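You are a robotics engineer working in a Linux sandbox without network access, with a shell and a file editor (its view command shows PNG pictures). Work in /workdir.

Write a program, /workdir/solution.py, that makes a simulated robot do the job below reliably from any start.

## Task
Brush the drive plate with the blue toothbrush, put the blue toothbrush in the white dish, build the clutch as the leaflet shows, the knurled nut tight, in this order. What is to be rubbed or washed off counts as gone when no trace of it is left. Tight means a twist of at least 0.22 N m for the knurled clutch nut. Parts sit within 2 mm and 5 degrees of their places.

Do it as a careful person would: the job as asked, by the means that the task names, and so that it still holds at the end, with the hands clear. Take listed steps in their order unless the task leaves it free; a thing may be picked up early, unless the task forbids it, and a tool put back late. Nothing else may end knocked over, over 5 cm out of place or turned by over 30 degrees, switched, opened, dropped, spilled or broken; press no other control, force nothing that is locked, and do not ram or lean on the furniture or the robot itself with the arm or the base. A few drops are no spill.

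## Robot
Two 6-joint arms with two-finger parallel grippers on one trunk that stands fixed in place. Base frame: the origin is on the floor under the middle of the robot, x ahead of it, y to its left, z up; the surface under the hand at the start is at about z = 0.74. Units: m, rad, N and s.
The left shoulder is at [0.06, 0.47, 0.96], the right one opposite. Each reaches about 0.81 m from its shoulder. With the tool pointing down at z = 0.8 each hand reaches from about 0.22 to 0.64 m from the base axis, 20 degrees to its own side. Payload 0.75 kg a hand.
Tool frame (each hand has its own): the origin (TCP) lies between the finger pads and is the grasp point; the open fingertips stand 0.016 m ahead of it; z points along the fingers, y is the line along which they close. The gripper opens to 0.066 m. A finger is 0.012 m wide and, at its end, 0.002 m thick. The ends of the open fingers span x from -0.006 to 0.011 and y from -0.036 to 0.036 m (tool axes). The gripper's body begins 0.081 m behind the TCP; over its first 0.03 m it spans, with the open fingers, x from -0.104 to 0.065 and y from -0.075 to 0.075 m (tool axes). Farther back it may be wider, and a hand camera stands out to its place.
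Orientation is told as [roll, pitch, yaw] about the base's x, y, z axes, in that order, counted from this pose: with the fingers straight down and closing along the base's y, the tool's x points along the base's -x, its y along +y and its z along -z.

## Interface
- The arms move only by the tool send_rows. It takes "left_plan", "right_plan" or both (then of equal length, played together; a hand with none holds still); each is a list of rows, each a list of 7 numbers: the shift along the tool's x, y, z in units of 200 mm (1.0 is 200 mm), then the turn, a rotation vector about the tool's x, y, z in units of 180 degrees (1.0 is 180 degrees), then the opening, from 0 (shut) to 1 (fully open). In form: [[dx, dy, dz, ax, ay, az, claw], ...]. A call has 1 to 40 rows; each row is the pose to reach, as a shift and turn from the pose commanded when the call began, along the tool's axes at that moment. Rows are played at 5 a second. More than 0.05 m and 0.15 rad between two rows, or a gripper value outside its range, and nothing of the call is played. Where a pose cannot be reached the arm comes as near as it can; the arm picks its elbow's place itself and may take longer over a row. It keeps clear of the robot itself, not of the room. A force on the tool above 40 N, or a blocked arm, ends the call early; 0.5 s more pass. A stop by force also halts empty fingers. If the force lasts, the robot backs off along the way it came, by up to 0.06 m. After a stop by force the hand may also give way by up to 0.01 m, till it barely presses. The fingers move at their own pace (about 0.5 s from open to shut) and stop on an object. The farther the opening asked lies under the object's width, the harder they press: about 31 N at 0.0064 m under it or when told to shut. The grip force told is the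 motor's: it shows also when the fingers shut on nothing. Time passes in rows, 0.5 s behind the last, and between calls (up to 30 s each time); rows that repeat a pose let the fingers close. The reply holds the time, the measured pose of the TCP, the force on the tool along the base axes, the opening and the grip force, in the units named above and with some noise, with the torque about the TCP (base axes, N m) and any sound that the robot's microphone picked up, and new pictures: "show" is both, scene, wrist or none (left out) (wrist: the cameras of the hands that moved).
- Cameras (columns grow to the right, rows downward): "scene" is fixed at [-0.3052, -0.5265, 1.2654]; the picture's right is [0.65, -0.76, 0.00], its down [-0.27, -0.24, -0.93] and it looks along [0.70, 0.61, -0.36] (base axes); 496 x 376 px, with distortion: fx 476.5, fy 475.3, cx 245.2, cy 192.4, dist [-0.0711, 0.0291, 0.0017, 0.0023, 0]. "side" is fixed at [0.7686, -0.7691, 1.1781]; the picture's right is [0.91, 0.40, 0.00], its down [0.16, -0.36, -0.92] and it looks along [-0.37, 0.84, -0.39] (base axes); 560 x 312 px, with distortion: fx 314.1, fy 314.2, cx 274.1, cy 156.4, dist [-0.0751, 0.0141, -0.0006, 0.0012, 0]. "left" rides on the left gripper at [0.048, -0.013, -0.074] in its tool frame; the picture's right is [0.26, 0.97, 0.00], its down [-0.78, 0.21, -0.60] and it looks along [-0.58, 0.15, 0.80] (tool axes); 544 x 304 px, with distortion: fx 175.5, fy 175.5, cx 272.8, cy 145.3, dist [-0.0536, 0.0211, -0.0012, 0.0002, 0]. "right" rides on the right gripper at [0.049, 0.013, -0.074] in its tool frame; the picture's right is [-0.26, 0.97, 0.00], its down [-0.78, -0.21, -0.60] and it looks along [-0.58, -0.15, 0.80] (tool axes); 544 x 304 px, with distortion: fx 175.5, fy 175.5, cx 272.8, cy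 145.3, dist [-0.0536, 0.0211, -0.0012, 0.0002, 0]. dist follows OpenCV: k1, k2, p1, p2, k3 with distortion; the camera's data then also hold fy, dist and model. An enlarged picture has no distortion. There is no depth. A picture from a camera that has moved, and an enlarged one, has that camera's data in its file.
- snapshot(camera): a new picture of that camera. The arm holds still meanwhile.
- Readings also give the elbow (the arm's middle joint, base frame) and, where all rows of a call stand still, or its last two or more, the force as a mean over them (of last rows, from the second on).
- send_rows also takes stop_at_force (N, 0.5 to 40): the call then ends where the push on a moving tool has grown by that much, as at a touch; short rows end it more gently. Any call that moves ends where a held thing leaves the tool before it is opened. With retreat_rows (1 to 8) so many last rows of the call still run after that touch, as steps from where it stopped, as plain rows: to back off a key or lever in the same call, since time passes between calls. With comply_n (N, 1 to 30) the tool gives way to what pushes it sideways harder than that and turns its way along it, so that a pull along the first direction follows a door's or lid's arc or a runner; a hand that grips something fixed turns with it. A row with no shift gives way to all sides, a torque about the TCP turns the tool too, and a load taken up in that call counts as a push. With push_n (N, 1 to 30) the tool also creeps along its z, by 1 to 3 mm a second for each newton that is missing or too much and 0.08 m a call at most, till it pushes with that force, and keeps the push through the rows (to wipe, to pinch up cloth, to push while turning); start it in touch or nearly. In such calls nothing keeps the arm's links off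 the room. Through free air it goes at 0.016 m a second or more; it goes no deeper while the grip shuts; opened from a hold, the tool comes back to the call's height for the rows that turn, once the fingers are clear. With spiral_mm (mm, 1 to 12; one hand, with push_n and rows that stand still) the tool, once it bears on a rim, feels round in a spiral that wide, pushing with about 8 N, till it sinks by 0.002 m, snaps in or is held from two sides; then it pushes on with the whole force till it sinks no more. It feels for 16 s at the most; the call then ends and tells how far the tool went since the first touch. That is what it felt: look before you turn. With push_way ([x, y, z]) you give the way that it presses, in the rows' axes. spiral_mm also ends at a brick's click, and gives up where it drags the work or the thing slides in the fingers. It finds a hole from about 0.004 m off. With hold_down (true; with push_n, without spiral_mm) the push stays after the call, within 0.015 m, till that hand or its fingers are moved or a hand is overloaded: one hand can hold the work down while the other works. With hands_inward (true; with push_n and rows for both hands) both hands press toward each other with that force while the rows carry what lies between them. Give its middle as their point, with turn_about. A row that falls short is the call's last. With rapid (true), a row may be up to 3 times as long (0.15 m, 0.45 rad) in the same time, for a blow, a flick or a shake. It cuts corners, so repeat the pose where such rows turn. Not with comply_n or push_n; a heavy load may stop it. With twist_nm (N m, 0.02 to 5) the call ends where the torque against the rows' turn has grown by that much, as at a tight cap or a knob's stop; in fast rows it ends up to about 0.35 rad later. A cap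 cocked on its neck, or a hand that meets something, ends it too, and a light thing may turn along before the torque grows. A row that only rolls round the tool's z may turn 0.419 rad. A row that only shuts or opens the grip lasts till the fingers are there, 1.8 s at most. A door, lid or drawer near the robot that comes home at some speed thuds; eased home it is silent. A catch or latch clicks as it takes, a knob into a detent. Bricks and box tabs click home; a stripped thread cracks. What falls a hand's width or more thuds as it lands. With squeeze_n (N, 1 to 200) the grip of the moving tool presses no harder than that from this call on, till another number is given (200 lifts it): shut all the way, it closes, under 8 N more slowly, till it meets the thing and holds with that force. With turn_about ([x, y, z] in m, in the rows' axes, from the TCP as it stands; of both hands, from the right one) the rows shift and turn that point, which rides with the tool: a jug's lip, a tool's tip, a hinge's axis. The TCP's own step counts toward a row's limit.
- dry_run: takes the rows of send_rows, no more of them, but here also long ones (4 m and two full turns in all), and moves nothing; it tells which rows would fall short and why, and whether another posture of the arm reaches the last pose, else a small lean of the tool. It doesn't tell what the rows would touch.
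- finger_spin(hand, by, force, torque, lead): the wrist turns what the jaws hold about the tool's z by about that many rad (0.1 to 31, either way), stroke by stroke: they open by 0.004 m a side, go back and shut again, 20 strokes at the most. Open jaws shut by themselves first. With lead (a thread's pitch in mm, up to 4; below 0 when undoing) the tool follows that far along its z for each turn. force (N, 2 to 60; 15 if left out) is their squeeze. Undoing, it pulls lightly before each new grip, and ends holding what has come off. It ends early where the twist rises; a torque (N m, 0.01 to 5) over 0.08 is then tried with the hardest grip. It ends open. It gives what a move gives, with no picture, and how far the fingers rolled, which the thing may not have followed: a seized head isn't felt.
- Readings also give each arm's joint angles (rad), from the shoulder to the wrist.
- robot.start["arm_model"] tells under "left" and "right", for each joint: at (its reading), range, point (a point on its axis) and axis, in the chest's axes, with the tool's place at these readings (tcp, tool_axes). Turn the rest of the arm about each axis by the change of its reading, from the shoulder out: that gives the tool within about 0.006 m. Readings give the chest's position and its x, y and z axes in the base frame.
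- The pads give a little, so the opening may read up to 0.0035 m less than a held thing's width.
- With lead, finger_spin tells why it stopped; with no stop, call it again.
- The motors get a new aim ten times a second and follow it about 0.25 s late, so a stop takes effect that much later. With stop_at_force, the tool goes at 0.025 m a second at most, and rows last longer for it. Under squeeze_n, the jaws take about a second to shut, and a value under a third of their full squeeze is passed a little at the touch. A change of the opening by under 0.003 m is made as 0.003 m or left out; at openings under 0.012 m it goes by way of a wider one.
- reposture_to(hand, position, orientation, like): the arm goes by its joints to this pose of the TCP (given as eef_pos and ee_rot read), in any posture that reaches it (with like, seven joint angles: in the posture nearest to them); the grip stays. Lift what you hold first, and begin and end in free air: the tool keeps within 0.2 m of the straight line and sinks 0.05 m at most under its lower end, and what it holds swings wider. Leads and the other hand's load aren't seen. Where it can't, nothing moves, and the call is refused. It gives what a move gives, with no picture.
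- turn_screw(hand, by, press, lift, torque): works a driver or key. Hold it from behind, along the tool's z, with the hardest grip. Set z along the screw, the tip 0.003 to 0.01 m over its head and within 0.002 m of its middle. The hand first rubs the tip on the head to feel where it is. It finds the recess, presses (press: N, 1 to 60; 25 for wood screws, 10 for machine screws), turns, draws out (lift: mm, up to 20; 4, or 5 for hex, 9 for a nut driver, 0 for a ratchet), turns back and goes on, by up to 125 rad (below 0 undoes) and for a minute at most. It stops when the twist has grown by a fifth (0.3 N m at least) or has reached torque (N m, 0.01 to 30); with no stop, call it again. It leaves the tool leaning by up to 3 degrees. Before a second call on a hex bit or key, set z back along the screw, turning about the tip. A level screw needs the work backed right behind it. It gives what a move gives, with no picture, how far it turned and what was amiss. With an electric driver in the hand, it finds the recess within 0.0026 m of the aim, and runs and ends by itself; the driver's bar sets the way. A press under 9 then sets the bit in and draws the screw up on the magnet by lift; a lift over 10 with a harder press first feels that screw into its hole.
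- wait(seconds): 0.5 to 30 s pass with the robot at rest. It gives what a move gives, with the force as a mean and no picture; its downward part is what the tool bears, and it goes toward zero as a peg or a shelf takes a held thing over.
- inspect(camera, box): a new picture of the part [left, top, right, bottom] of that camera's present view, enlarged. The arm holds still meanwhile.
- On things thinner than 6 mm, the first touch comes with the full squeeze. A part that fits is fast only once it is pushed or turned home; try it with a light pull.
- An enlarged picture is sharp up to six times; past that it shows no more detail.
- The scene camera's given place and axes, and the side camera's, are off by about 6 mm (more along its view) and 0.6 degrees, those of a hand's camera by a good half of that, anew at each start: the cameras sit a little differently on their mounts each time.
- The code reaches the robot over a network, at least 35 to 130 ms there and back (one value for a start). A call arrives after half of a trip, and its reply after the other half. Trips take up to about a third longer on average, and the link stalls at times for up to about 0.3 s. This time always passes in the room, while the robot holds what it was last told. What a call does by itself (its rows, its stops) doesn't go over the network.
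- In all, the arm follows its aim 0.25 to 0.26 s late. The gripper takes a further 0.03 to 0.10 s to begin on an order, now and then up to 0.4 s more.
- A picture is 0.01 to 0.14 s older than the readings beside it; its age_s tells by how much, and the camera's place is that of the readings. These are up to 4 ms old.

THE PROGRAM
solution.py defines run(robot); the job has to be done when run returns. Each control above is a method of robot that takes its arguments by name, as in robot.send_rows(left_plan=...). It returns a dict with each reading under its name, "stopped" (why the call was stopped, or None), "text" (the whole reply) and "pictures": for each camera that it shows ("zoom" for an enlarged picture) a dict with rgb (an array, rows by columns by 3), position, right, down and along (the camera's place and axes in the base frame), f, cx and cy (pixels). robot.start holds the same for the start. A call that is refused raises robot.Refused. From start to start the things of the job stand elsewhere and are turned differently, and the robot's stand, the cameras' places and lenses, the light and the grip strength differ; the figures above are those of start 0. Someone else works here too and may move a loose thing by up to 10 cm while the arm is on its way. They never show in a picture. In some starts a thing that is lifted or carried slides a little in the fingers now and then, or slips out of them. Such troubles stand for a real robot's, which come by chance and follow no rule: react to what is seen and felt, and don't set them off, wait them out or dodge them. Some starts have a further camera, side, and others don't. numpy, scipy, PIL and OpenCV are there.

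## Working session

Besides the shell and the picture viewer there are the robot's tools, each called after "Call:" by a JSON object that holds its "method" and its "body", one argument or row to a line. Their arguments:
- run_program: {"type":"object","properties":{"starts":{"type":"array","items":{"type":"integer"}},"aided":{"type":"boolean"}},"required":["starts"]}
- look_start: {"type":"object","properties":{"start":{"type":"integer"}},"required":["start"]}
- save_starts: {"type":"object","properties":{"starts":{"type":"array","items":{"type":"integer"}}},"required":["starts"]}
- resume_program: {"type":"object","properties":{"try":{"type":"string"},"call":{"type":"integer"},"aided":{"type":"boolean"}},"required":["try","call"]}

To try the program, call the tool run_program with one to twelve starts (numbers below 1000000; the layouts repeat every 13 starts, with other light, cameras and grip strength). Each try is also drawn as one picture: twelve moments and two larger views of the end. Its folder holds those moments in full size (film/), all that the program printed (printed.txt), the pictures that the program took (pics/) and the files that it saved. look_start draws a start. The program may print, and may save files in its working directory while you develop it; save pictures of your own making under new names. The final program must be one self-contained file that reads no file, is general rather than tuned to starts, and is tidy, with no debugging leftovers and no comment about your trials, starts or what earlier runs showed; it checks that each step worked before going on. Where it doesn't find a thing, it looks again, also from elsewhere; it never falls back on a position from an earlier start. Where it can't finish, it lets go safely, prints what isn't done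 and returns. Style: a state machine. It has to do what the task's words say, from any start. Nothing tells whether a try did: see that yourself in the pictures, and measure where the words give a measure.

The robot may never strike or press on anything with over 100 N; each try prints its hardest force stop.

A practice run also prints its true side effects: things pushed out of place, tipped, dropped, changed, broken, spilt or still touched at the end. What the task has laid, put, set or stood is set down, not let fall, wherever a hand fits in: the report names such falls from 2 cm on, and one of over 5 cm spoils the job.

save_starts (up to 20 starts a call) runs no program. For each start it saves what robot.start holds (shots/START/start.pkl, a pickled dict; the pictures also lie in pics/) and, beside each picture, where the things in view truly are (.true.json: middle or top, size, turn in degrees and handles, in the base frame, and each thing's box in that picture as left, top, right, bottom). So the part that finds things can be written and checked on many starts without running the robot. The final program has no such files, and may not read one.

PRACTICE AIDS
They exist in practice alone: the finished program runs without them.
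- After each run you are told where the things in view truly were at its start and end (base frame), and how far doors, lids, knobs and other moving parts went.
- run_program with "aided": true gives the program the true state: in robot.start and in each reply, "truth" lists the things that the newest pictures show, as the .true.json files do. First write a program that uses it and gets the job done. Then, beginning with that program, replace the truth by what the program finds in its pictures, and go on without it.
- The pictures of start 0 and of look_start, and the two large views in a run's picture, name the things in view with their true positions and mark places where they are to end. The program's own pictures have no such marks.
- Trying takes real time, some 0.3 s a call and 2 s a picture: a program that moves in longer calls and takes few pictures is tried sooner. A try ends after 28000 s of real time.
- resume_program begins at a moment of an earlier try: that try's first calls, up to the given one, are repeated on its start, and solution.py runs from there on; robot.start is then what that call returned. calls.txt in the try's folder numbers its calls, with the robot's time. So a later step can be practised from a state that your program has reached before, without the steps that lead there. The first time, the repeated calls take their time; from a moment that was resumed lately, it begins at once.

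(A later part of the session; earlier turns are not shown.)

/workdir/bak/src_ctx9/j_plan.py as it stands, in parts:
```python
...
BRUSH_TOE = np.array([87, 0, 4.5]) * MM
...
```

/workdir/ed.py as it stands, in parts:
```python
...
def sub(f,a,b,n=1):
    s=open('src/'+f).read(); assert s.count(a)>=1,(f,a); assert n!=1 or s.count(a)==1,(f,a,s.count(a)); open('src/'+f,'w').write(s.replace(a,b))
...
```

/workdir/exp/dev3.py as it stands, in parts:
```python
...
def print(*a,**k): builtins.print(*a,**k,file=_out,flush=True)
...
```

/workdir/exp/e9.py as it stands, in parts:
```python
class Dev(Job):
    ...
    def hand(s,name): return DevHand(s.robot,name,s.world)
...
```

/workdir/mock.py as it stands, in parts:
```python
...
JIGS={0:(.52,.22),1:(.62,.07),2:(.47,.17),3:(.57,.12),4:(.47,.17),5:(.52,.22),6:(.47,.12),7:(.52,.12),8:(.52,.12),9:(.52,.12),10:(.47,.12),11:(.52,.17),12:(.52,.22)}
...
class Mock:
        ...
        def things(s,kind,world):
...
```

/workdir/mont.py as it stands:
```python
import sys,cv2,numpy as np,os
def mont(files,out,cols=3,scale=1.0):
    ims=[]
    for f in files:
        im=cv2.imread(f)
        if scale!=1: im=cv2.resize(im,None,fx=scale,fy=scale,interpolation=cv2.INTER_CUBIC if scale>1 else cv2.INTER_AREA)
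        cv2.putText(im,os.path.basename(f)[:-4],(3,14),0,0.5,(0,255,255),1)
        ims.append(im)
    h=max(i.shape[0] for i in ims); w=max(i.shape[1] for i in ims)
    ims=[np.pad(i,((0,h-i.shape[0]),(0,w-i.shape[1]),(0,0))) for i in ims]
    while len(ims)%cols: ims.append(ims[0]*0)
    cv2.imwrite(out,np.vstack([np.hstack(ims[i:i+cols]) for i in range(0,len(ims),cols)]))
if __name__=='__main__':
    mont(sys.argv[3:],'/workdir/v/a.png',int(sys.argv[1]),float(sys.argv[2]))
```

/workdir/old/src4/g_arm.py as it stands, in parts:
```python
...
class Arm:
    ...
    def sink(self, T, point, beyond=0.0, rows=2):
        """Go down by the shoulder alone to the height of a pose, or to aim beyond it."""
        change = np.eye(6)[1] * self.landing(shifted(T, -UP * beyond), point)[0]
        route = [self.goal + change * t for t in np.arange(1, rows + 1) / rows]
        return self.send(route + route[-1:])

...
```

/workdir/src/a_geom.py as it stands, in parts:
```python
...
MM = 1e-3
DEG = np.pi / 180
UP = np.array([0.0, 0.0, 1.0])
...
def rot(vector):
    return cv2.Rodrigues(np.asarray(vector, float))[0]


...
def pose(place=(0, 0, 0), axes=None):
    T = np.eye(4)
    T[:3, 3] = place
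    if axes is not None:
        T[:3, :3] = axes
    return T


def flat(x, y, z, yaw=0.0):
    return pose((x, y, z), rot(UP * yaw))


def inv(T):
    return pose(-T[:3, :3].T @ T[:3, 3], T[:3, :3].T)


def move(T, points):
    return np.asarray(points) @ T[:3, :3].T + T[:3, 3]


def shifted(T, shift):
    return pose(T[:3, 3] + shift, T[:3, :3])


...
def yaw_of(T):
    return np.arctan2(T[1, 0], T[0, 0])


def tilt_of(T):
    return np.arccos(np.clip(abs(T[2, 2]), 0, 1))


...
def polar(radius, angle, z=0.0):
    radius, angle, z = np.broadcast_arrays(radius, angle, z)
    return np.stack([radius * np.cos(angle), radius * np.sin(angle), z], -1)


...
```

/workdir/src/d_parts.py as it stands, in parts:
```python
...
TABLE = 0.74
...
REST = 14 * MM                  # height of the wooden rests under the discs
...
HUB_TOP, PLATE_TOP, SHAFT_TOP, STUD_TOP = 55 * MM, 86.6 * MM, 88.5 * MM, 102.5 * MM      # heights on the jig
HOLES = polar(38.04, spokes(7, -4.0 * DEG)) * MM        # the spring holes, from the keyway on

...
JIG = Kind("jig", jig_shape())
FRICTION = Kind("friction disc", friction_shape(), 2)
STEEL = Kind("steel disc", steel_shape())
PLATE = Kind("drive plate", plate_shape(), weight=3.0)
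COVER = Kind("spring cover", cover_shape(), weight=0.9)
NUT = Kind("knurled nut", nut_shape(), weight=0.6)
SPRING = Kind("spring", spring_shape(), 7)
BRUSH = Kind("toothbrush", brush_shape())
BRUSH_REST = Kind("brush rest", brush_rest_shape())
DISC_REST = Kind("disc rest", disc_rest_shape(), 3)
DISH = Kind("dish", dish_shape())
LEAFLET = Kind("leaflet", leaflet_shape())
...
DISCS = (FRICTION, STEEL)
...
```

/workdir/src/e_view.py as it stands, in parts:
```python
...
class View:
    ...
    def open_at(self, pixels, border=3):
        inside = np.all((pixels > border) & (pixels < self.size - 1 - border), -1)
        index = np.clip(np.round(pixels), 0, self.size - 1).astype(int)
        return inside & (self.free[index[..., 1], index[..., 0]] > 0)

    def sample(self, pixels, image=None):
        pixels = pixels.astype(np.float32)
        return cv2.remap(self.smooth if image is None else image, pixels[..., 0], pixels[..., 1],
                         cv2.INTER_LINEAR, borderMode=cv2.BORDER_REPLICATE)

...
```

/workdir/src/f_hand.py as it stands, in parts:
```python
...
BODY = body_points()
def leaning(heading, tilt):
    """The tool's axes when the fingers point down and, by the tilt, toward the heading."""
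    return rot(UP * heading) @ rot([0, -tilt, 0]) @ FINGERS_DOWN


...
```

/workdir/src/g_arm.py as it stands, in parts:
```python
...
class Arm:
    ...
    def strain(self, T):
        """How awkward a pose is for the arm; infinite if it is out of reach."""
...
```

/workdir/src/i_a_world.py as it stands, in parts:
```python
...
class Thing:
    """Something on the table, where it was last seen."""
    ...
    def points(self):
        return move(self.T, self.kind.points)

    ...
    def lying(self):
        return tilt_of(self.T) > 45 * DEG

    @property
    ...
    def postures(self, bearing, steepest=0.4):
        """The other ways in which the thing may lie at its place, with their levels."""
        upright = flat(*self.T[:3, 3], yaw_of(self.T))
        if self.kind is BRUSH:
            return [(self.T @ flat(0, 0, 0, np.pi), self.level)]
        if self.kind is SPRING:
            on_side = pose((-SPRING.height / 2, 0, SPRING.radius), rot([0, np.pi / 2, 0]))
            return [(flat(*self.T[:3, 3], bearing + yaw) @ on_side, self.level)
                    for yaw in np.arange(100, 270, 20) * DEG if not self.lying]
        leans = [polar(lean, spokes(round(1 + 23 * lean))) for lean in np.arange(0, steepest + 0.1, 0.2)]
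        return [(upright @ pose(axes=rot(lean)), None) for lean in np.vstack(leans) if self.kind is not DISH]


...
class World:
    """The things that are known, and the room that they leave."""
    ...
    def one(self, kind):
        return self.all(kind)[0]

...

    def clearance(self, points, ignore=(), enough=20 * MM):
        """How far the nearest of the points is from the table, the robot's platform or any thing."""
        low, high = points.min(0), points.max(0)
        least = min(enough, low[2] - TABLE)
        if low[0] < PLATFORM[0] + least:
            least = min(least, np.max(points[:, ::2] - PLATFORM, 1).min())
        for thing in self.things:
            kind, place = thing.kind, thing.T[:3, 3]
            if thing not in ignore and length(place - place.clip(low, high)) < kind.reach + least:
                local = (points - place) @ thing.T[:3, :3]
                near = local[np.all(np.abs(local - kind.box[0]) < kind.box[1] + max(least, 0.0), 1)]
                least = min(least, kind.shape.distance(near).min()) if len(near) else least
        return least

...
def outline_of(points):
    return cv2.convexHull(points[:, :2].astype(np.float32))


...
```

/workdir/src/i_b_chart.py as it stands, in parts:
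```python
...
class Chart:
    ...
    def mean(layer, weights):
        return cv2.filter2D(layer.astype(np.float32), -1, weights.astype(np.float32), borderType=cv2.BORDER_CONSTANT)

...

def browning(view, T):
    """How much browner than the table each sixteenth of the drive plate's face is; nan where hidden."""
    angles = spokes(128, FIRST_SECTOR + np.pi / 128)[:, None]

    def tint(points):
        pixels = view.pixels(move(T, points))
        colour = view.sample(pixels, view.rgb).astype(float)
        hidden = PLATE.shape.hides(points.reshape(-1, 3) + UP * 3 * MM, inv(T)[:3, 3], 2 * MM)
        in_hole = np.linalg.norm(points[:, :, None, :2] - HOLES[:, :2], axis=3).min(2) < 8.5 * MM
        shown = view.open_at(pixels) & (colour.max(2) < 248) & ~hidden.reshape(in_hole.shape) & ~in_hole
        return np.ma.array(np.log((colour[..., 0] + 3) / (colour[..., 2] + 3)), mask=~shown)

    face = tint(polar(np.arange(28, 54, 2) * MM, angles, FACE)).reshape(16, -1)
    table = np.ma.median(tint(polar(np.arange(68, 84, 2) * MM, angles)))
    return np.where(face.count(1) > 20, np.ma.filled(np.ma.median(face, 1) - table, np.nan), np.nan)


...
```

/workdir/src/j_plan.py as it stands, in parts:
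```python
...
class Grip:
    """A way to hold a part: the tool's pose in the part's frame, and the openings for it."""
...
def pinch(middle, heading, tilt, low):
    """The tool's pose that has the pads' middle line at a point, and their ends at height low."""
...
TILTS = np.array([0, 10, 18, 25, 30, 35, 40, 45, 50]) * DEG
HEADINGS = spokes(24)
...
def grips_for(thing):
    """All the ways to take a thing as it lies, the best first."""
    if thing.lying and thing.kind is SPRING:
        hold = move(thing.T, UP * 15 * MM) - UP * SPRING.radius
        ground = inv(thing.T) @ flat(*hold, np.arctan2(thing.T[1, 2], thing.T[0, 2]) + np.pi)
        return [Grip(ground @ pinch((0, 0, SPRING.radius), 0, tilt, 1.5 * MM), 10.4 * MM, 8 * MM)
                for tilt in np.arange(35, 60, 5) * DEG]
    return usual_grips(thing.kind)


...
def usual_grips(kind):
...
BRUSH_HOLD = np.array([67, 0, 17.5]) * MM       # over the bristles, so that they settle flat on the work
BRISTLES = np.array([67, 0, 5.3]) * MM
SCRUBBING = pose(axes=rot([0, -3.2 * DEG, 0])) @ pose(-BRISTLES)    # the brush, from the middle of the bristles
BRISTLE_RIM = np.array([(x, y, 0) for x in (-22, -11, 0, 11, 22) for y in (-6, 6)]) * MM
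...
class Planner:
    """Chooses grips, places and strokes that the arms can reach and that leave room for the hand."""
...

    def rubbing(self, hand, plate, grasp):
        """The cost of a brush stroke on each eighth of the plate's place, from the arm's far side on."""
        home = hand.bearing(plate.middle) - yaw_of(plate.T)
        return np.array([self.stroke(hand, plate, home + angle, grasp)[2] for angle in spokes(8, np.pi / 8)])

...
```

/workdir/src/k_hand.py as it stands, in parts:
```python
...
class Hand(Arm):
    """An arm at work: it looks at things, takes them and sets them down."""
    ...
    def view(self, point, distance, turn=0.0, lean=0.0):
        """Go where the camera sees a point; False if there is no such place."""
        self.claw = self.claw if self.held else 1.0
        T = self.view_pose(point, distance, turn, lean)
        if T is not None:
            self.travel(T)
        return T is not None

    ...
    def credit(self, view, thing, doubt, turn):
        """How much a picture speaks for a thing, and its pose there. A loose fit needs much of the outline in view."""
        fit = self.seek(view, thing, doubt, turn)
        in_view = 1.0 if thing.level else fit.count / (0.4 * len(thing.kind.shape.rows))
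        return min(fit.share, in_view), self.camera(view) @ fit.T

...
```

Call:
{"method": "run_program", "body": {
  "starts": [88,85],
  "aided": true
}}

```text
start 88: the program ran to its end; ended at 364 s after 126 calls; force stops 0; side effects: plate brush is still touched; picture: runs/037_start88/film.png
truly, at the start (base frame, m): blue toothbrush middle [0.356, -0.187, 0.755], turned -2.0 degrees; drive plate middle [0.337, -0.042, 0.757], turned -30.0 degrees; brush dish top [0.404, -0.291, 0.744], turned -87.0 degrees; friction disc middle [0.549, 0.278, 0.756], turned -75.0 degrees; steel disc middle [0.571, -0.05, 0.755], turned -111.0 degrees; friction disc middle [0.456, 0.501, 0.756], turned -68.0 degrees; clutch spring middle [0.573, 0.46, 0.751], turned 26.0 degrees; clutch spring middle [0.359, 0.258, 0.751], turned 106.0 degrees; clutch spring middle [0.284, 0.461, 0.751], turned 134.0 degrees; clutch spring middle [0.406, 0.237, 0.751], turned 169.0 degrees; clutch spring middle [0.268, 0.529, 0.751], turned -136.0 degrees; clutch spring middle [0.622, 0.508, 0.751], turned 22.0 degrees; clutch spring middle [0.435, 0.216, 0.751], turned 108.0 degrees; spring cover middle [0.307, 0.122, 0.746], turned -62.0 degrees; knurled clutch nut middle [0.317, 0.316, 0.747], turned -3.0 degrees; brush rest middle [0.334, -0.187, 0.748], turned -2.0 degrees
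truly, at the end (base frame, m): blue toothbrush middle [0.308, -0.5, 0.928], turned -8.0 degrees; drive plate middle [0.337, -0.042, 0.757], turned -30.0 degrees; brush dish top [0.404, -0.291, 0.744], turned -87.0 degrees; friction disc middle [0.549, 0.278, 0.756], turned -75.0 degrees; steel disc middle [0.571, -0.05, 0.755], turned -111.0 degrees; friction disc middle [0.456, 0.501, 0.756], turned -68.0 degrees; clutch spring middle [0.573, 0.46, 0.751], turned 26.0 degrees; clutch spring middle [0.359, 0.258, 0.751], turned 106.0 degrees; clutch spring middle [0.284, 0.461, 0.751], turned 134.0 degrees; clutch spring middle [0.406, 0.237, 0.751], turned 169.0 degrees; clutch spring middle [0.268, 0.529, 0.751], turned -136.0 degrees; clutch spring middle [0.622, 0.508, 0.751], turned 22.0 degrees; clutch spring middle [0.435, 0.216, 0.751], turned 108.0 degrees; spring cover middle [0.307, 0.122, 0.746], turned -62.0 degrees; knurled clutch nut middle [0.317, 0.316, 0.747], turned -3.0 degrees; wooden rest middle [0.456, 0.501, 0.747], turned -68.0 degrees

start 85: the program ran to its end; ended at 279 s after 89 calls; force stops 0; side effects: plate brush is still touched; picture: runs/037_start85/film.png
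truly, at the start (base frame, m): blue toothbrush middle [0.438, -0.199, 0.755], turned -2.0 degrees; drive plate middle [0.358, -0.05, 0.757], turned 122.0 degrees; brush dish top [0.439, -0.312, 0.744], turned -78.0 degrees; friction disc middle [0.583, 0.262, 0.756], turned -92.0 degrees; steel disc middle [0.556, -0.103, 0.755], turned -84.0 degrees; friction disc middle [0.551, 0.499, 0.756], turned -71.0 degrees; clutch spring middle [0.663, 0.23, 0.751], turned -114.0 degrees; clutch spring middle [0.533, 0.372, 0.751], turned 74.0 degrees; clutch spring middle [0.373, 0.439, 0.751], turned -143.0 degrees; clutch spring middle [0.435, 0.417, 0.751], turned 108.0 degrees; clutch spring middle [0.684, 0.355, 0.751], turned -84.0 degrees; clutch spring middle [0.352, 0.5, 0.751], turned 101.0 degrees; clutch spring middle [0.403, 0.455, 0.751], turned 3.0 degrees; spring cover middle [0.432, 0.319, 0.746], turned -56.0 degrees; knurled clutch nut middle [0.637, 0.151, 0.747], turned -5.0 degrees; brush rest middle [0.416, -0.198, 0.748], turned -2.0 degrees
truly, at the end (base frame, m): blue toothbrush middle [0.31, -0.501, 0.928], turned -10.0 degrees; drive plate middle [0.358, -0.05, 0.757], turned 122.0 degrees; brush dish top [0.439, -0.312, 0.744], turned -78.0 degrees; friction disc middle [0.583, 0.262, 0.756], turned -92.0 degrees; steel disc middle [0.556, -0.103, 0.755], turned -84.0 degrees; friction disc middle [0.551, 0.499, 0.756], turned -71.0 degrees; clutch spring middle [0.663, 0.23, 0.751], turned -114.0 degrees; clutch spring middle [0.533, 0.372, 0.751], turned 74.0 degrees; clutch spring middle [0.373, 0.439, 0.751], turned -143.0 degrees; clutch spring middle [0.435, 0.417, 0.751], turned 108.0 degrees; clutch spring middle [0.684, 0.355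, 0.751], turned -84.0 degrees; clutch spring middle [0.352, 0.5, 0.751], turned 101.0 degrees; clutch spring middle [0.403, 0.455, 0.751], turned 3.0 degrees; spring cover middle [0.432, 0.319, 0.746], turned -56.0 degrees; knurled clutch nut middle [0.637, 0.151, 0.747], turned -5.0 degrees; white dish middle [0.439, -0.312, 0.75], turned -78.0 degrees
```

```bash
cd /workdir; for d in runs/037_*; do grep -E 'ROLL|roll|no pose|Trouble|closed' $d/out.txt | cut -c1-260; done
```

```text
  closed [-0.1 -0.6 -1. ] [ 0.5 -0.7  2.9] w11.8
no pose 45.0
no pose 55.0
no pose 70.0
no pose 90.0
no pose 90.0
  closed [-0.  -0.1  0. ] [-0.7 -0.1  4. ] w11.2
ROLL 45.0 [ 360.85 -119.84  746.18   44.99   -0.84   -2.03]
   36 roll45 [{'name': 'blue toothbrush', 'centre': [0.356, -0.124, 0.744], 'size': [0.19, 0.016, 0.015], 'yaw': 4.0, 'tilt': 176, 'foot_top_z': [0.731, 0.758]}]
   37 roll45 [{'name': 'blue toothbrush', 'centre': [0.356, -0.124, 0.744], 'size': [0.19, 0.016, 0.015], 'yaw': 4.0, 'tilt': 176, 'foot_top_z': [0.731, 0.758]}]
   38 roll45 [{'name': 'blue toothbrush', 'centre': [0.356, -0.124, 0.744], 'size': [0.19, 0.016, 0.015], 'yaw': 4.0, 'tilt': 176, 'foot_top_z': [0.731, 0.758]}]
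  closed [-1.6 -0.6 -1.9] [-0.9 -1.1  1.7] w11.2
ROLL 55.0 [ 360.92 -117.88  768.52   54.99   -1.03   -1.97]
   42 roll55 [{'name': 'blue toothbrush', 'centre': [0.358, -0.128, 0.744], 'size': [0.19, 0.016, 0.015], 'yaw': -2.0, 'tilt': 176, 'foot_top_z': [0.731, 0.758]}]
   43 roll55 [{'name': 'blue toothbrush', 'centre': [0.358, -0.128, 0.744], 'size': [0.19, 0.016, 0.015], 'yaw': -2.0, 'tilt': 176, 'foot_top_z': [0.731, 0.758]}]
   44 roll55 [{'name': 'blue toothbrush', 'centre': [0.358, -0.128, 0.744], 'size': [0.19, 0.016, 0.015], 'yaw': -2.0, 'tilt': 176, 'foot_top_z': [0.731, 0.758]}]
  closed [ 0.  -0.4 -0.4] [-2.  -2.9  4.3] w11.0
no pose 70.0
no pose 90.0
no pose 90.0
```

```bash
cd /workdir && sed -n '/== take_brush/,$p' runs/037_start85/out.txt | grep -v roll[45] | cut -c1-160 | head -40; python3 mont.py 2 1 runs/037_start85/d037_*.jpg runs/037_start85/d038_*.jpg runs/037_start85/d040_*.jpg runs/037_start85/d041_*.jpg; cat src/e_view.py | sed -n 60,179p
```

```text
== take_brush t=218 cpu 18 
  33 sight toothbrush 0.98 135 [-2.4  1.6  0.6  0.  -0.1  1. ]  T(438,-199,15) d[-2  5  0] y-2/-1 t177
  grip right t 0 h -33 s0.523 w12 
  34 sight toothbrush 0.96 72 [ 0.4 -0.6  1.  -0.  -0.2 -0. ]  T(438,-199,15) d[-2  4  1] y-2/-1 t177
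  take [-0.5 -1.3 -0.8] [-2.1 -1.3  1.6] w32.0
  closed [-0.1 -0.6 -1. ] [ 0.5 -0.7  2.9] w11.8
  35 hold toothbrush 0.98 48 [-0.1 -0.2 -0.6 -0.1 -0.4 -0. ] w11.8 wide 1.00 T(439,-198,49) d[-3  4  0] y-3/-1 t178
no pose 45.0
no pose 55.0
no pose 70.0
no pose 90.0
no pose 90.0
== finish t=270 cpu 20 
Not done: brush the drive plate; put the toothbrush in the dish; build the clutch; tighten the nut.
                peak * here ** 2 / (here ** 2 + EDGE_SLOPE ** 2 + (5 * beside) ** 2))

    def slopes(self, blur):
        """For each of eight directions, how strongly an edge runs across it near each pixel."""
        if blur not in self._slopes:
            image = cv2.GaussianBlur(self.smooth, (0, 0), 0.7)
            gx, gy = (cv2.Sobel(image, cv2.CV_32F, *d) / 8 for d in ((1, 0), (0, 1)))
            total = np.sum(gx * gx + gy * gy, 2)
            maps = []
            for angle in np.arange(8) * np.pi / 8:
                across = np.sum((gx * np.cos(angle) + gy * np.sin(angle)) ** 2, 2)
                strength = (2 * across - total).clip(0) / (total + EDGE_SLOPE ** 2)
                strength = np.where(self.free > 0, strength, 0.15).astype(np.float32)
                maps.append(cv2.GaussianBlur(strength, (0, 0), blur)
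                            - 0.6 * cv2.GaussianBlur(strength, (0, 0), 4 * blur + 4))
            self._slopes[blur] = np.pad(maps, ((0, 0), (BORDER, BORDER), (BORDER, BORDER)))
        return self._slopes[blur]

    def match(self, shape, T, reach, others=(), blur=1.0, step=1):
        """The best score of the shape's outline within reach pixels, and the pose there."""
        _, pixels, normals, weight, _ = self.outline(shape, T, others)
        use = np.flatnonzero(weight > 0)[::step]
        if len(use) < 6:
            return -1.0, T
        reach, maps, score = min(int(reach), BORDER), self.slopes(blur), 0.0
        bins = np.round(np.arctan2(normals[:, 1], normals[:, 0]) * 8 / np.pi).astype(int) % 8
        for (u, v), k, w in zip(np.round(pixels[use]).astype(int) + BORDER, bins[use], weight[use].tolist()):
            score += w * maps[k, v - reach:v + reach + 1:step, u - reach:u + reach + 1:step]
        v, u = np.unravel_index(np.argmax(score), score.shape)
        middle = np.average(pixels[use], 0, weight[use])
        old, new = unit(self.rays(middle)), unit(self.rays(middle + [u * step - reach, v * step - reach]))
        return float(score[v, u] * step / weight.sum()), pose(axes=rot(np.cross(old, new))) @ T


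EDGE_SLOPE = 3.0
BORDER = 160                # the farthest that an outline is sought, in pixels


class Fit:
    """A fitted pose, with the share of the outline found and the information it carries."""

    def __init__(self, T, share, count, information):
        self.T, self.share, self.count, self.information = T, share, count, information


def refine(shape, T, sights, spread, reach=6.0, anchor=None):
    """Fit the pose T of a shape to its edges in one or more pictures.

    sights: (view, pose of T's frame in that camera, [(hiding shape, pose in T's frame)]).
    spread: how far the pose may lie from the anchor, along and about the shape's own axes.
    """
    anchor = T if anchor is None else anchor
    prior = np.diag(1 / np.square(spread)) if np.ndim(spread) == 1 else np.linalg.inv(spread)
    widths = [w for w in (reach / 2, reach / 3) if w > 1.6] + [1.6, 1.0, 0.7]
    share = count = 0.0
    information = np.zeros((6, 6))
    for width in widths:
        found = []
        for view, frame, others in sights:
            placed = frame @ T
            points, pixels, normals, weight, plain = view.outline(
                shape, placed, [(s, frame @ P) for s, P in others])
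            use = weight > 0
            if not use.any():
                continue
            points, normals = points[use], normals[use]
            push = np.c_[normals, -np.sum(normals * points[:, :2], 1) / points[:, 2]]
            push = (push * view.f / points[:, 2:]) @ placed[:3, :3]
            jacobian = np.c_[push, np.cross(move(inv(placed), points), push)]
            found.append((jacobian, weight[use],
                          *view.edges_across(pixels[use], normals, plain[use], np.ceil(2.5 * width))))
        if not found:
            return Fit(T, 0.0, 0.0, information)
        jacobian, weight, offsets, strength = (np.concatenate(part) for part in zip(*found))
        step, away = np.zeros(6), step_of(inv(anchor) @ T)
        for _ in range(6):
            miss = offsets - (jacobian @ step)[:, None]
            belief = strength * np.exp(-0.5 * (miss / width) ** 2)
            total = belief.sum(1)
            trust = weight * total / (total + 0.15) / (2 * width) ** 2
            target = np.sum(belief * offsets, 1) / (total + 1e-9)
            information = jacobian.T @ (jacobian * trust[:, None])
            step = np.linalg.solve(information + prior, jacobian.T @ (trust * target) - prior @ away)
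        T = T @ nudge(step)
        near = np.max(strength * (np.abs(miss) < 1.0), 1) > 0.3
        count = float(weight @ near)
        share = count / weight.sum()
    return Fit(T, share, count, information)


def locate(view, shape, T, spread, others=()):
    """Seek a shape round the pose T, as far as the covariance `spread` allows, and fit it."""
    doubt = np.sqrt(np.diag(spread))
    reach = min(110, 3 + 3 * doubt[:2].max() * view.f / T[2, 3])
    span = min(3 * doubt[5], shape.period / 2)
    scales = (0.94, 0.97, 1, 1.03, 1.06) if doubt[2] > 3 * MM else (1,)

    def turned(P, span, step):
        turns = np.linspace(-span, span, 1 + 2 * int(np.ceil(span / step - 0.5))) if span > step / 2 else [0.0]
        return [P @ flat(0, 0, 0, turn) for turn in turns]

    def unturned(P):
        return P @ flat(0, 0, 0, -yaw_of(inv(T) @ P))

    def best(poses, reach):
        return max((view.match(shape, P, reach, others, 1.2) for P in poses), key=lambda found: found[0])[1]

    def fitted(P):
        anchor = T @ flat(0, 0, 0, yaw_of(inv(T) @ P) if span > 10 * DEG else 0)
        return refine(shape, P, [(view, np.eye(4), others)], spread, 6, anchor)

    found = best([P for scale in scales
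                  for P in turned(pose(T[:3, 3] * scale, T[:3, :3]), span, max(span / 4, 4 * DEG))], reach)
    if span <= 10 * DEG:
        return fitted(found)
    fit = fitted(best(turned(unturned(found), span, 2.5 * DEG), 5))
    again = fitted(best(turned(fit.T, min(2 * span, shape.period / 2, 30 * DEG), 1.5 * DEG), 1))
    fit = max(fit, again, key=lambda fit: fit.share)
    twins = [fitted(fit.T @ flat(0, 0, 0, turn)) for turn in shape.twins if abs(wrap(turn)) < span]
    return max([fit] + twins, key=lambda fit: fit.share)[ WARN:0@0.010] global loadsave.cpp:275 findDecoder imread_('runs/037_start85/d037_*.jpg'): can't open/read file: check file path/integrity
[ WARN:0@0.010] global loadsave.cpp:275 findDecoder imread_('runs/037_start85/d038_*.jpg'): can't open/read file: check file path/integrity
[ WARN:0@0.010] global loadsave.cpp:275 findDecoder imread_('runs/037_start85/d040_*.jpg'): can't open/read file: check file path/integrity
[ WARN:0@0.010] global loadsave.cpp:275 findDecoder imread_('runs/037_start85/d041_*.jpg'): can't open/read file: check file path/integrity
Traceback (most recent call last):
  File "/workdir/mont.py", line 14, in <module>
    mont(sys.argv[3:],'/workdir/v/a.png',int(sys.argv[1]),float(sys.argv[2]))
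    ~~~~^^^^^^^^^^^^^^^^^^^^^^^^^^^^^^^^^^^^^^^^^^^^^^^^^^^^^^^^^^^^^^^^^^^^^
  File "/workdir/mont.py", line 9, in mont
    h=max(i.shape[0] for i in ims); w=max(i.shape[1] for i in ims)
  File "/workdir/mont.py", line 9, in <genexpr>
    h=max(i.shape[0] for i in ims); w=max(i.shape[1] for i in ims)
          ^^^^^^^
AttributeError: 'NoneType' object has no attribute 'shape'
```

View /workdir/v/a.png

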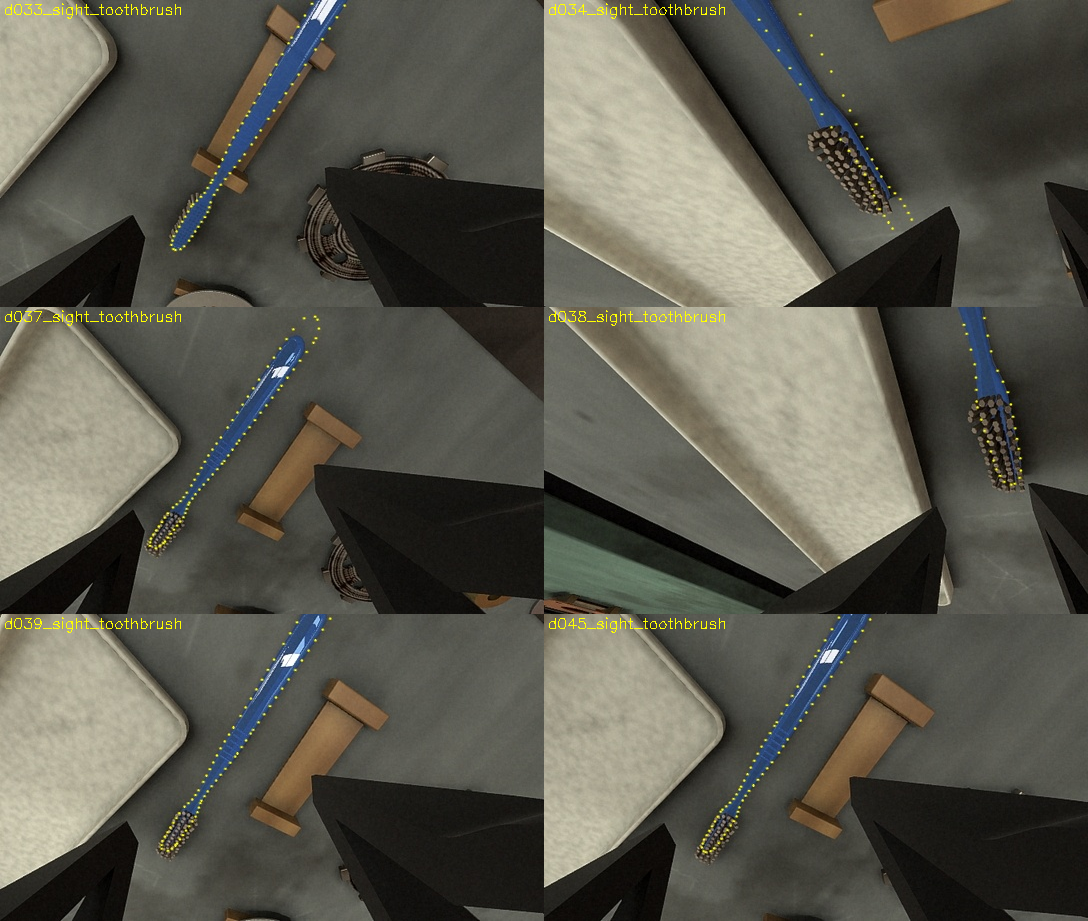

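```bash
cd /workdir && sed -n '/== take_brush/,$p' runs/037_start88/out.txt | grep -v roll[45] | cut -c1-160 | head -40; python3 mont.py 2 1 runs/037_start88/d037_*.jpg runs/037_start88/d038_*.jpg runs/037_start88/d040_*.jpg runs/037_start88/d041_*.jpg
```

```text
== take_brush t=214 cpu 19 
  33 sight toothbrush 0.99 139 [-1.6 -0.2  0.6  0.  -0.  -0.1]  T(356,-187,15) d[2 0 0] y-2/-2 t177
  grip right t 0 h -39 s0.463 w12 
  34 sight toothbrush 0.99 74 [-0.3  1.3  0.6 -0.  -0.1  0. ]  T(356,-187,15) d[2 1 0] y-2/-2 t177
  take [ 0.2 -0.   0.5] [ 1.1 -0.1  2.2] w32.0
  closed [-0.  -0.1  0. ] [-0.7 -0.1  4. ] w11.2
  35 hold toothbrush 0.98 47 [-1.3  0.5  0.6 -0.2 -0.1 -0. ] w11.2 wide 0.98 T(355,-188,49) d[1 2 0] y-2/-2 t177
ROLL 45.0 [ 360.85 -119.84  746.18   44.99   -0.84   -2.03]
== take_brush t=286 cpu 21 
  39 sight toothbrush 0.95 134 [-3.3 -5.9 -2.8 -2.  -7.3  5. ]  T(356,-124,4) d[ 0 -1  3] y4/3 t176
  grip right t 8 h -41 s0.490 w12 
  40 sight toothbrush 0.97 69 [ 1.4  2.  -1.1  0.2  0.1  0.6]  T(356,-124,4) d[1 1 2] y4/4 t176
  take [-1.4  0.2 -1.2] [-0.6 -0.7  2.7] w32.0
  closed [-1.6 -0.6 -1.9] [-0.9 -1.1  1.7] w11.2
  41 hold toothbrush 1.00 49 [-1.6  0.6  2.1 -0.   1.8  0.1] w11.2 wide 1.00 T(357,-124,40) d[0 2 3] y4/4 t176
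ROLL 55.0 [ 360.92 -117.88  768.52   54.99   -1.03   -1.97]
== take_brush t=333 cpu 23 
  45 sight toothbrush 0.92 127 [ -0.9 -12.1  -5.3  -4.7  -8.5  -0.9]  T(358,-128,4) d[ 0 -1  0] y-2/-3 t176
  grip right t10 h -46 s0.490 w12 
  46 sight toothbrush 0.93 64 [ 1.3  1.7 -1.   0.1  0.3  0.8]  T(358,-128,4) d[1 1 0] y-2/-2 t176
  take [-0.6  0.3  0.6] [ 0.9 -0.1  1.9] w32.0
  closed [ 0.  -0.4 -0.4] [-2.  -2.9  4.3] w11.0
  47 hold toothbrush 0.98 47 [-1.6  0.3  1.9 -0.1  2.   0.1] w11.0 wide 1.00 T(358,-128,38) d[0 1 1] y-2/-2 t176
no pose 70.0
no pose 90.0
no pose 90.0
== finish t=354 cpu 25 
Not done: brush the drive plate; put the toothbrush in the dish; build the clutch; tighten the nut.
```

View /workdir/v/a.png

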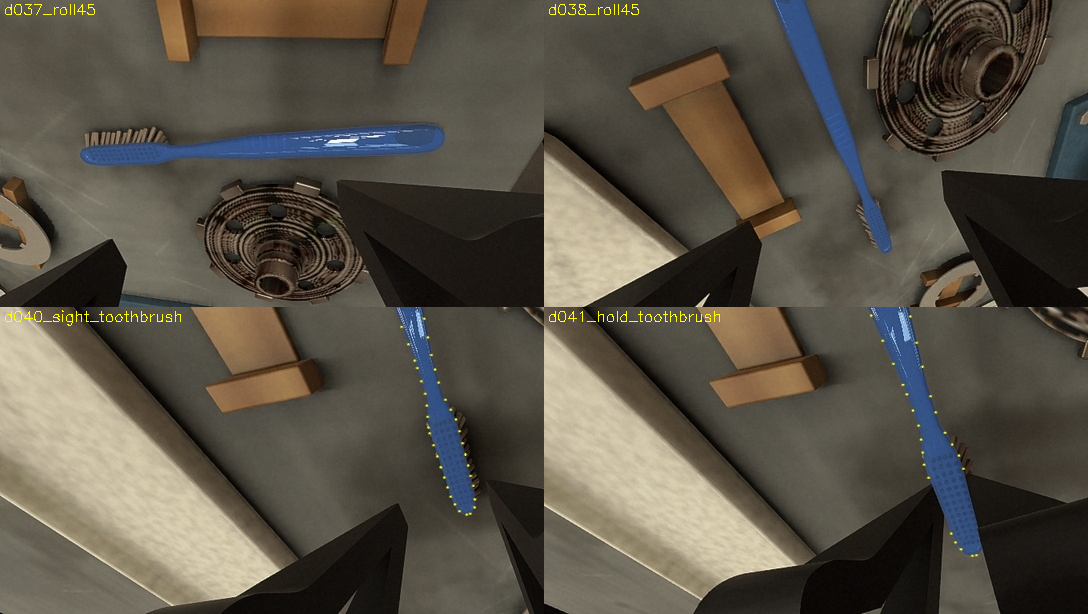

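```bash
cd /workdir && cat src/a_geom.py | sed -n 1,94p; cat t21.py; cat t30.py | head -30
```

```text
"""Brush the drive plate, put the toothbrush in its dish and build the clutch.

The hands' cameras find the things by fitting their known shapes to the pictures, and the same
fits correct the arms' readings. The right hand brushes and the left hand builds. The class Job,
at the end of this file, is the state machine.
"""

from functools import cache
from itertools import product

import cv2
import numpy as np
from scipy.spatial import cKDTree
from scipy.spatial.transform import Rotation

MM = 1e-3
DEG = np.pi / 180
UP = np.array([0.0, 0.0, 1.0])
FINGERS_DOWN = np.diag([-1.0, 1.0, -1.0])


# ----------------------------------------------------------------------------- poses

def rot(vector):
    return cv2.Rodrigues(np.asarray(vector, float))[0]


def rotvec(matrix):
    return Rotation.from_matrix(matrix[:3, :3]).as_rotvec()


def pose(place=(0, 0, 0), axes=None):
    T = np.eye(4)
    T[:3, 3] = place
    if axes is not None:
        T[:3, :3] = axes
    return T


def flat(x, y, z, yaw=0.0):
    return pose((x, y, z), rot(UP * yaw))


def inv(T):
    return pose(-T[:3, :3].T @ T[:3, 3], T[:3, :3].T)


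def move(T, points):
    return np.asarray(points) @ T[:3, :3].T + T[:3, 3]


def shifted(T, shift):
    return pose(T[:3, 3] + shift, T[:3, :3])


def nudge(step):
    """The pose that shifts by step[:3] and turns by step[3:]."""
    return pose(step[:3], rot(step[3:]))


def step_of(T):
    return np.r_[T[:3, 3], rotvec(T)]


def carry(T):
    """The matrix that takes a small step from the frame T to the frame that T is given in."""
    R = T[:3, :3]
    return np.block([[R, np.cross(T[:3, 3], R.T).T], [np.zeros((3, 3)), R]])


def yaw_of(T):
    return np.arctan2(T[1, 0], T[0, 0])


def tilt_of(T):
    return np.arccos(np.clip(abs(T[2, 2]), 0, 1))


def wrap(angle, period=2 * np.pi):
    return (angle + period / 2) % period - period / 2


def unit(v):
    return v / np.maximum(np.linalg.norm(v, axis=-1, keepdims=True), 1e-12)


def polar(radius, angle, z=0.0):
    radius, angle, z = np.broadcast_arrays(radius, angle, z)
    return np.stack([radius * np.cos(angle), radius * np.sin(angle), z], -1)


def length(v):
    return float(np.linalg.norm(v))

# multi-posture recognition of dropped discs on logged pictures
from lib import *
import pickle,sys,time
np.set_printoptions(precision=1,suppress=True,linewidth=190)
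def load(l):
    v=View(dict(rgb=l['rgb'],f=l['f'],cx=l['c'][0],cy=l['c'][1],right=l['told'][:3,0],down=l['told'][:3,1],along=l['told'][:3,2],position=l['told'][:3,3])); v.free=np.unpackbits(l['free'])[:v.free.size].reshape(v.free.shape); return v
if __name__=='__main__':
  for run,idx,jig in (('032_start64',(79,80,108,110),(.521,.224)),('032_start53',(71,),(.618,.068)),('031_start43',(73,75,127),None)):
    D=pickle.load(open(f'runs/{run}/log.pkl','rb'))['log']
    for i in idx:
        l=D[i]; kind=STEEL if 'steel' in l['tag'] else FRICTION; v=load(l); prior=l.get('prior',D[i-1].get('prior')); back=inv(l['cam'])
        hid=[(JIG.shape,back@flat(*jig,TABLE))] if jig else []
        th=Thing(kind,prior,None); out=[]; t=time.time()
        for lean in np.r_[[[0,0,0]],polar(.2,spokes(6)),polar(.4,spokes(10))]:
            th.T=pose(prior[:3,3],rot(lean)@flat(0,0,0,yaw_of(prior))[:3,:3]); f=locate(v,kind.shape,back@th.T,th.spread(12*MM,3*DEG)+scatter(.5*MM,.3*DEG),hid); out.append((f.share,l['cam']@f.T))
        s,T=max(out,key=lambda o:o[0]); th.T=T; f=locate(v,kind.shape,back@T,th.spread(4*MM,np.pi)+scatter(.5*MM,.3*DEG),hid); T=l['cam']@f.T
        print(run,i,' '.join('%.0f'%(o[0]*100) for o in out),'-> %.2f'%f.share,(T[:3,3]-UP*TABLE)*1e3,'%.0f'%(tilt_of(T)/DEG),'%.1fs'%(time.time()-t))
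from lib import *
import pickle
np.set_printoptions(precision=1,suppress=True)
st=pickle.load(open('shots/0/start.pkl','rb'))
class R: start=st
for jig in((.52,.22),(.62,.07),(.47,.12),(.57,.12)):
  for kind in DISCS:
    for d in (1,6,12):
        w=World(); w.things=[Thing(JIG,flat(*jig,TABLE)),Thing(LEAFLET,flat(jig[0]+.19,jig[1],TABLE)@pose(axes=rot([0,.436,0])))]; h=Hand(R,'left',w); o=[]
        for a in spokes(12):
            T=pose(np.r_[jig,TABLE+.053]-polar(d*MM,a),rot(polar(.1,a-np.pi/2))); t=Thing(kind,T,None); w.things.append(t); g=Planner(w).coaxing(h,t); w.things.pop()
            o.append('--' if not g else '%.0f/%.0f'%(tilt_of(g.T)/DEG,wrap(np.arctan2(*move(g.T,TIP)[1::-1])-a)/DEG))
        print(jig,kind.name[:5],d,*o)
```

```bash
cd /workdir && cat > e1.py <<'E'
from ed import *
sub('d_parts.py','''HOLES = polar(''','''ON_BACK = pose(UP * 23.8 * MM, rot([np.pi, 0, 0]))      # the toothbrush with its bristles up
HOLES = polar(''')
sub('i_a_world.py','''        return tilt_of(self.T) > 45 * DEG
''','''        """Whether it has fallen over."""
        return self.T[2, 2] < 0.7
''')
sub('i_a_world.py','''            return [(self.T @ flat(0, 0, 0, np.pi), self.level)]
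''','''            ground = flat(*self.T[:2, 3], TABLE, yaw_of(self.T))
            over = (shifted(ground, -UP * 8 * MM), None) if self.lying else (ground @ ON_BACK, TABLE)
            return [(T @ flat(0, 0, 0, turn), level) for T, level in ((self.T, self.level), over) for turn in (0, np.pi)][1:]
''')
sub('i_b_chart.py','''def browning(''','''def brush_colours(view, T, lying):
    """Whether a toothbrush at this pose in the camera is blue where it should be: on its back, the head is not."""
    def blue(start, end):
        pixels = view.pixels(move(T, np.linspace((start, 0, 22 - 0.022 * start), (end, 0, 22 - 0.022 * end), 24) * MM))
        red, _, blue = view.sample(pixels[None], view.rgb)[0][view.open_at(pixels)].T + 6.0
        return np.mean(blue > 1.45 * red) if len(red) > 5 else 1.0

    return blue(-80, 20) > 0.4 and (blue(55, 80) < 0.4) == lying


def browning(''')
sub('k_hand.py','''        in_view = 1.0 if thing.level''','''        if thing.kind is BRUSH and not brush_colours(view, fit.T, thing.lying):
            fit.share = 0.0
        in_view = 1.0 if thing.level''')
sub('j_plan.py','''    return usual_grips(thing.kind)
''','''    if thing.lying and thing.kind is BRUSH:
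        return [Grip(inv(ON_BACK) @ pinch(move(ON_BACK, BRUSH_TAIL), 0, tilt, 0), 13 * MM, 8 * MM,
                     (TILTS[-1] - tilt) * 8, flush=True) for tilt in TILTS[:1:-1]]
    return usual_grips(thing.kind)
''')
sub('j_plan.py','''BRISTLES = np.array([67, 0, 5.3]) * MM
''','''BRUSH_TAIL, BRUSH_TOE = np.array([[-78, 0, 21.3], [89, 0, 5]]) * MM
BRISTLES = np.array([67, 0, 5.3]) * MM
''')
sub('j_plan.py','''    def rubbing(self''','''    def somersault(self, hand, brush, grasp):
        """The tool's path that lays a toothbrush, held by its tail, down on its bristles, and where it
        comes to lie. The brush starts steeply on its toe and swivels in the fingers as they sink."""
        pitches = np.arange(72, -2, -3.5) * DEG
        poses = [pose(axes=rot([0, pitch, 0])) @ pose(-BRUSH_TOE) for pitch in pitches]
        steep, swivel = tilt_of(poses[0] @ grasp), pose(-move(inv(grasp), BRUSH_TAIL))
        path = np.array([pose(move(T, BRUSH_TAIL) - UP * 4 * MM, leaning(np.pi, -min(steep, 0.35 + 1.4 * pitch))) @ swivel
                         for T, pitch in zip(poses, pitches)])
        body, laid = np.vstack([move(T, BODY) for T in path[::4]]), move(poses[-1], np.linspace(BRUSH_TAIL, BRUSH_TOE, 18))
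        best, ground = (np.inf, None, None), outline_of(self.world.ground)
        for x, y, yaw in product(np.arange(0.2, 0.75, 0.02), np.arange(-0.6, 0.3, 0.02), HEADINGS):
            place = flat(x, y, TABLE, yaw)
            if cv2.pointPolygonTest(ground, (x, y), True) < -15 * MM or hand.strain(place @ path[0]) >= best[0]:
                continue
            room = min(self.world.clearance(move(place, laid) * [1, 1, 0] + UP * (TABLE + 4 * MM), [brush], floor=False),
                       self.world.clearance(move(place, body), [brush]))
            if room > 10 * MM:
                cost = max(hand.strain(place @ T) for T in path[::4]) + (20 * MM - room) / (4 * MM)
                best = min(best, (cost, place @ path, place @ poses[-1]), key=lambda option: option[0])
        return best

    def rubbing(self''')
sub('i_a_world.py','''    def clearance(self, points, ignore=(), enough=20 * MM):
        """How far the nearest of the points is from the table, the robot's platform or any thing."""
        low, high = points.min(0), points.max(0)
        least = min(enough, low[2] - TABLE)''','''    def clearance(self, points, ignore=(), enough=20 * MM, floor=True):
        """How far the nearest of the points is from the robot's platform, any thing or, with floor, the table."""
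        low, high = points.min(0), points.max(0)
        least = min(enough, low[2] - TABLE) if floor else enough''')
E
python3 e1.py && python3 mk.py && cat > t32.py <<'E'
# flip feasibility on all layouts
from lib import *
import mock,time,sys,pickle
np.set_printoptions(precision=2,suppress=True)
NAMES={FRICTION:'friction disc',STEEL:'steel disc',PLATE:'drive plate',COVER:'spring cover',NUT:'knurled clutch nut',SPRING:'clutch spring',BRUSH:'blue toothbrush',BRUSH_REST:'brush rest',DISH:'brush dish'}
def world(lay):
    m=mock.Mock(lay); w=World(); w.things=[Thing(JIG,flat(*mock.JIGS[lay],TABLE))]
    for k,n in NAMES.items():
        for t in m.truth:
            if t['name']==n:
                c=t.get('centre',t.get('top')); z=TABLE+REST*(k in DISCS); w.things.append(Thing(k,flat(c[0],c[1],z,t['yaw']*DEG+(np.pi/2 if k is DISH else 0)),z))
                if k in DISCS: w.things.append(Thing(DISC_REST,flat(c[0],c[1],TABLE,t['yaw']*DEG)))
    w.ground=np.vstack([t.points[:,:2] for t in w.things]); w.things.append(Thing(LEAFLET,flat(mock.JIGS[lay][0]+.19,mock.JIGS[lay][1],TABLE)@pose(axes=rot([0,.436,0]))))
    return m,w
if __name__=='__main__':
  for lay in map(int,sys.argv[1:]):
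    m,w=world(lay); h=Hand(m,'right',w); P=Planner(w); b=w.one(BRUSH); T0=b.T; o=[]
    for d in ((0,.06),(0,-.06),(.06,.05),(-.06,.05),(.06,-.05),(-.06,-.05)):
        b.T=shifted(T0,np.r_[d,0])@ON_BACK
        if w.clearance(move(b.T,np.linspace(BRUSH_TAIL,BRUSH_TOE,18))*[1,1,0]+UP*(TABLE+.004),[b],floor=False)<.007: o.append('x'); continue
        g,_,c=P.best(h,b,lambda g:(0,None)); o.append('-' if g is None else 't%.0f/%.1f'%(tilt_of(b.T@g.T)/DEG,c))
    a=[]; t=time.time()
    for g in grips_for(b)[::2]:
        c,p,e=P.somersault(h,b,g.T); a.append('--' if p is None else '%.1f(%.0f)'%(c,yaw_of(e)/DEG))
    print(lay,*o,'|',*a,'%.0fs'%(time.time()-t),flush=True)
E
cat lib.py; (timeout 500 python3 t32.py 0 1 2 3 4 5 6 & timeout 500 python3 t32.py 7 8 9 10 11 12; wait)
```

```text
import glob,os
for _f in sorted(glob.glob('/workdir/src/[a-z]_*.py')): exec(compile(open(_f).read(),_f,'exec'),globals())
0 x t50/4.0 x x x t18/7.6 | 0.8(105) 0.9(105) 1.0(105) 1.2(105) 5s
7 x x x t25/6.7 x x | 0.2(-75) 0.3(-75) 1.1(90) 1.3(90) 6s
1 t18/7.1 x - t35/7.2 x x | 0.3(-75) 0.4(-75) 0.5(-75) 0.6(-75) 4s
8 t40/5.8 - - t18/7.7 - - | 0.2(-75) 0.3(-75) 0.4(-75) 0.9(90) 5s
2 x t50/3.8 x x - t50/4.2 | 0.4(-75) 0.6(150) 1.0(90) 1.1(90) 6s
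9 x x x t25/6.6 x t25/8.1 | 0.1(-90) 0.2(-90) 0.4(-75) 1.3(90) 6s
3 x x t50/3.9 t18/6.9 x x | 0.4(-60) 0.5(-60) 0.6(-60) 0.7(-60) 5s
10 t18/7.6 x t50/3.8 - x x | 0.6(105) 0.8(105) 0.9(105) 1.1(105) 9s
4 t25/6.1 x x - - - | 0.7(90) 0.9(90) 1.0(90) 1.3(90) 8s
11 t50/3.3 t50/4.1 x t18/15.5 t45/4.8 t18/16.3 | 0.4(-75) 0.7(-75) 1.0(-45) 1.1(90) 5s
5 t50/2.9 x t50/3.0 t18/7.2 x x | 0.7(105) 0.8(105) 0.9(105) 1.0(105) 4s
12 x x x x x - | 0.6(120) 0.7(120) 0.8(120) 0.9(120) 4s
6 x - - x t18/7.7 - | 0.2(-75) 0.3(-75) 0.4(-75) 0.7(-60) 5s
```

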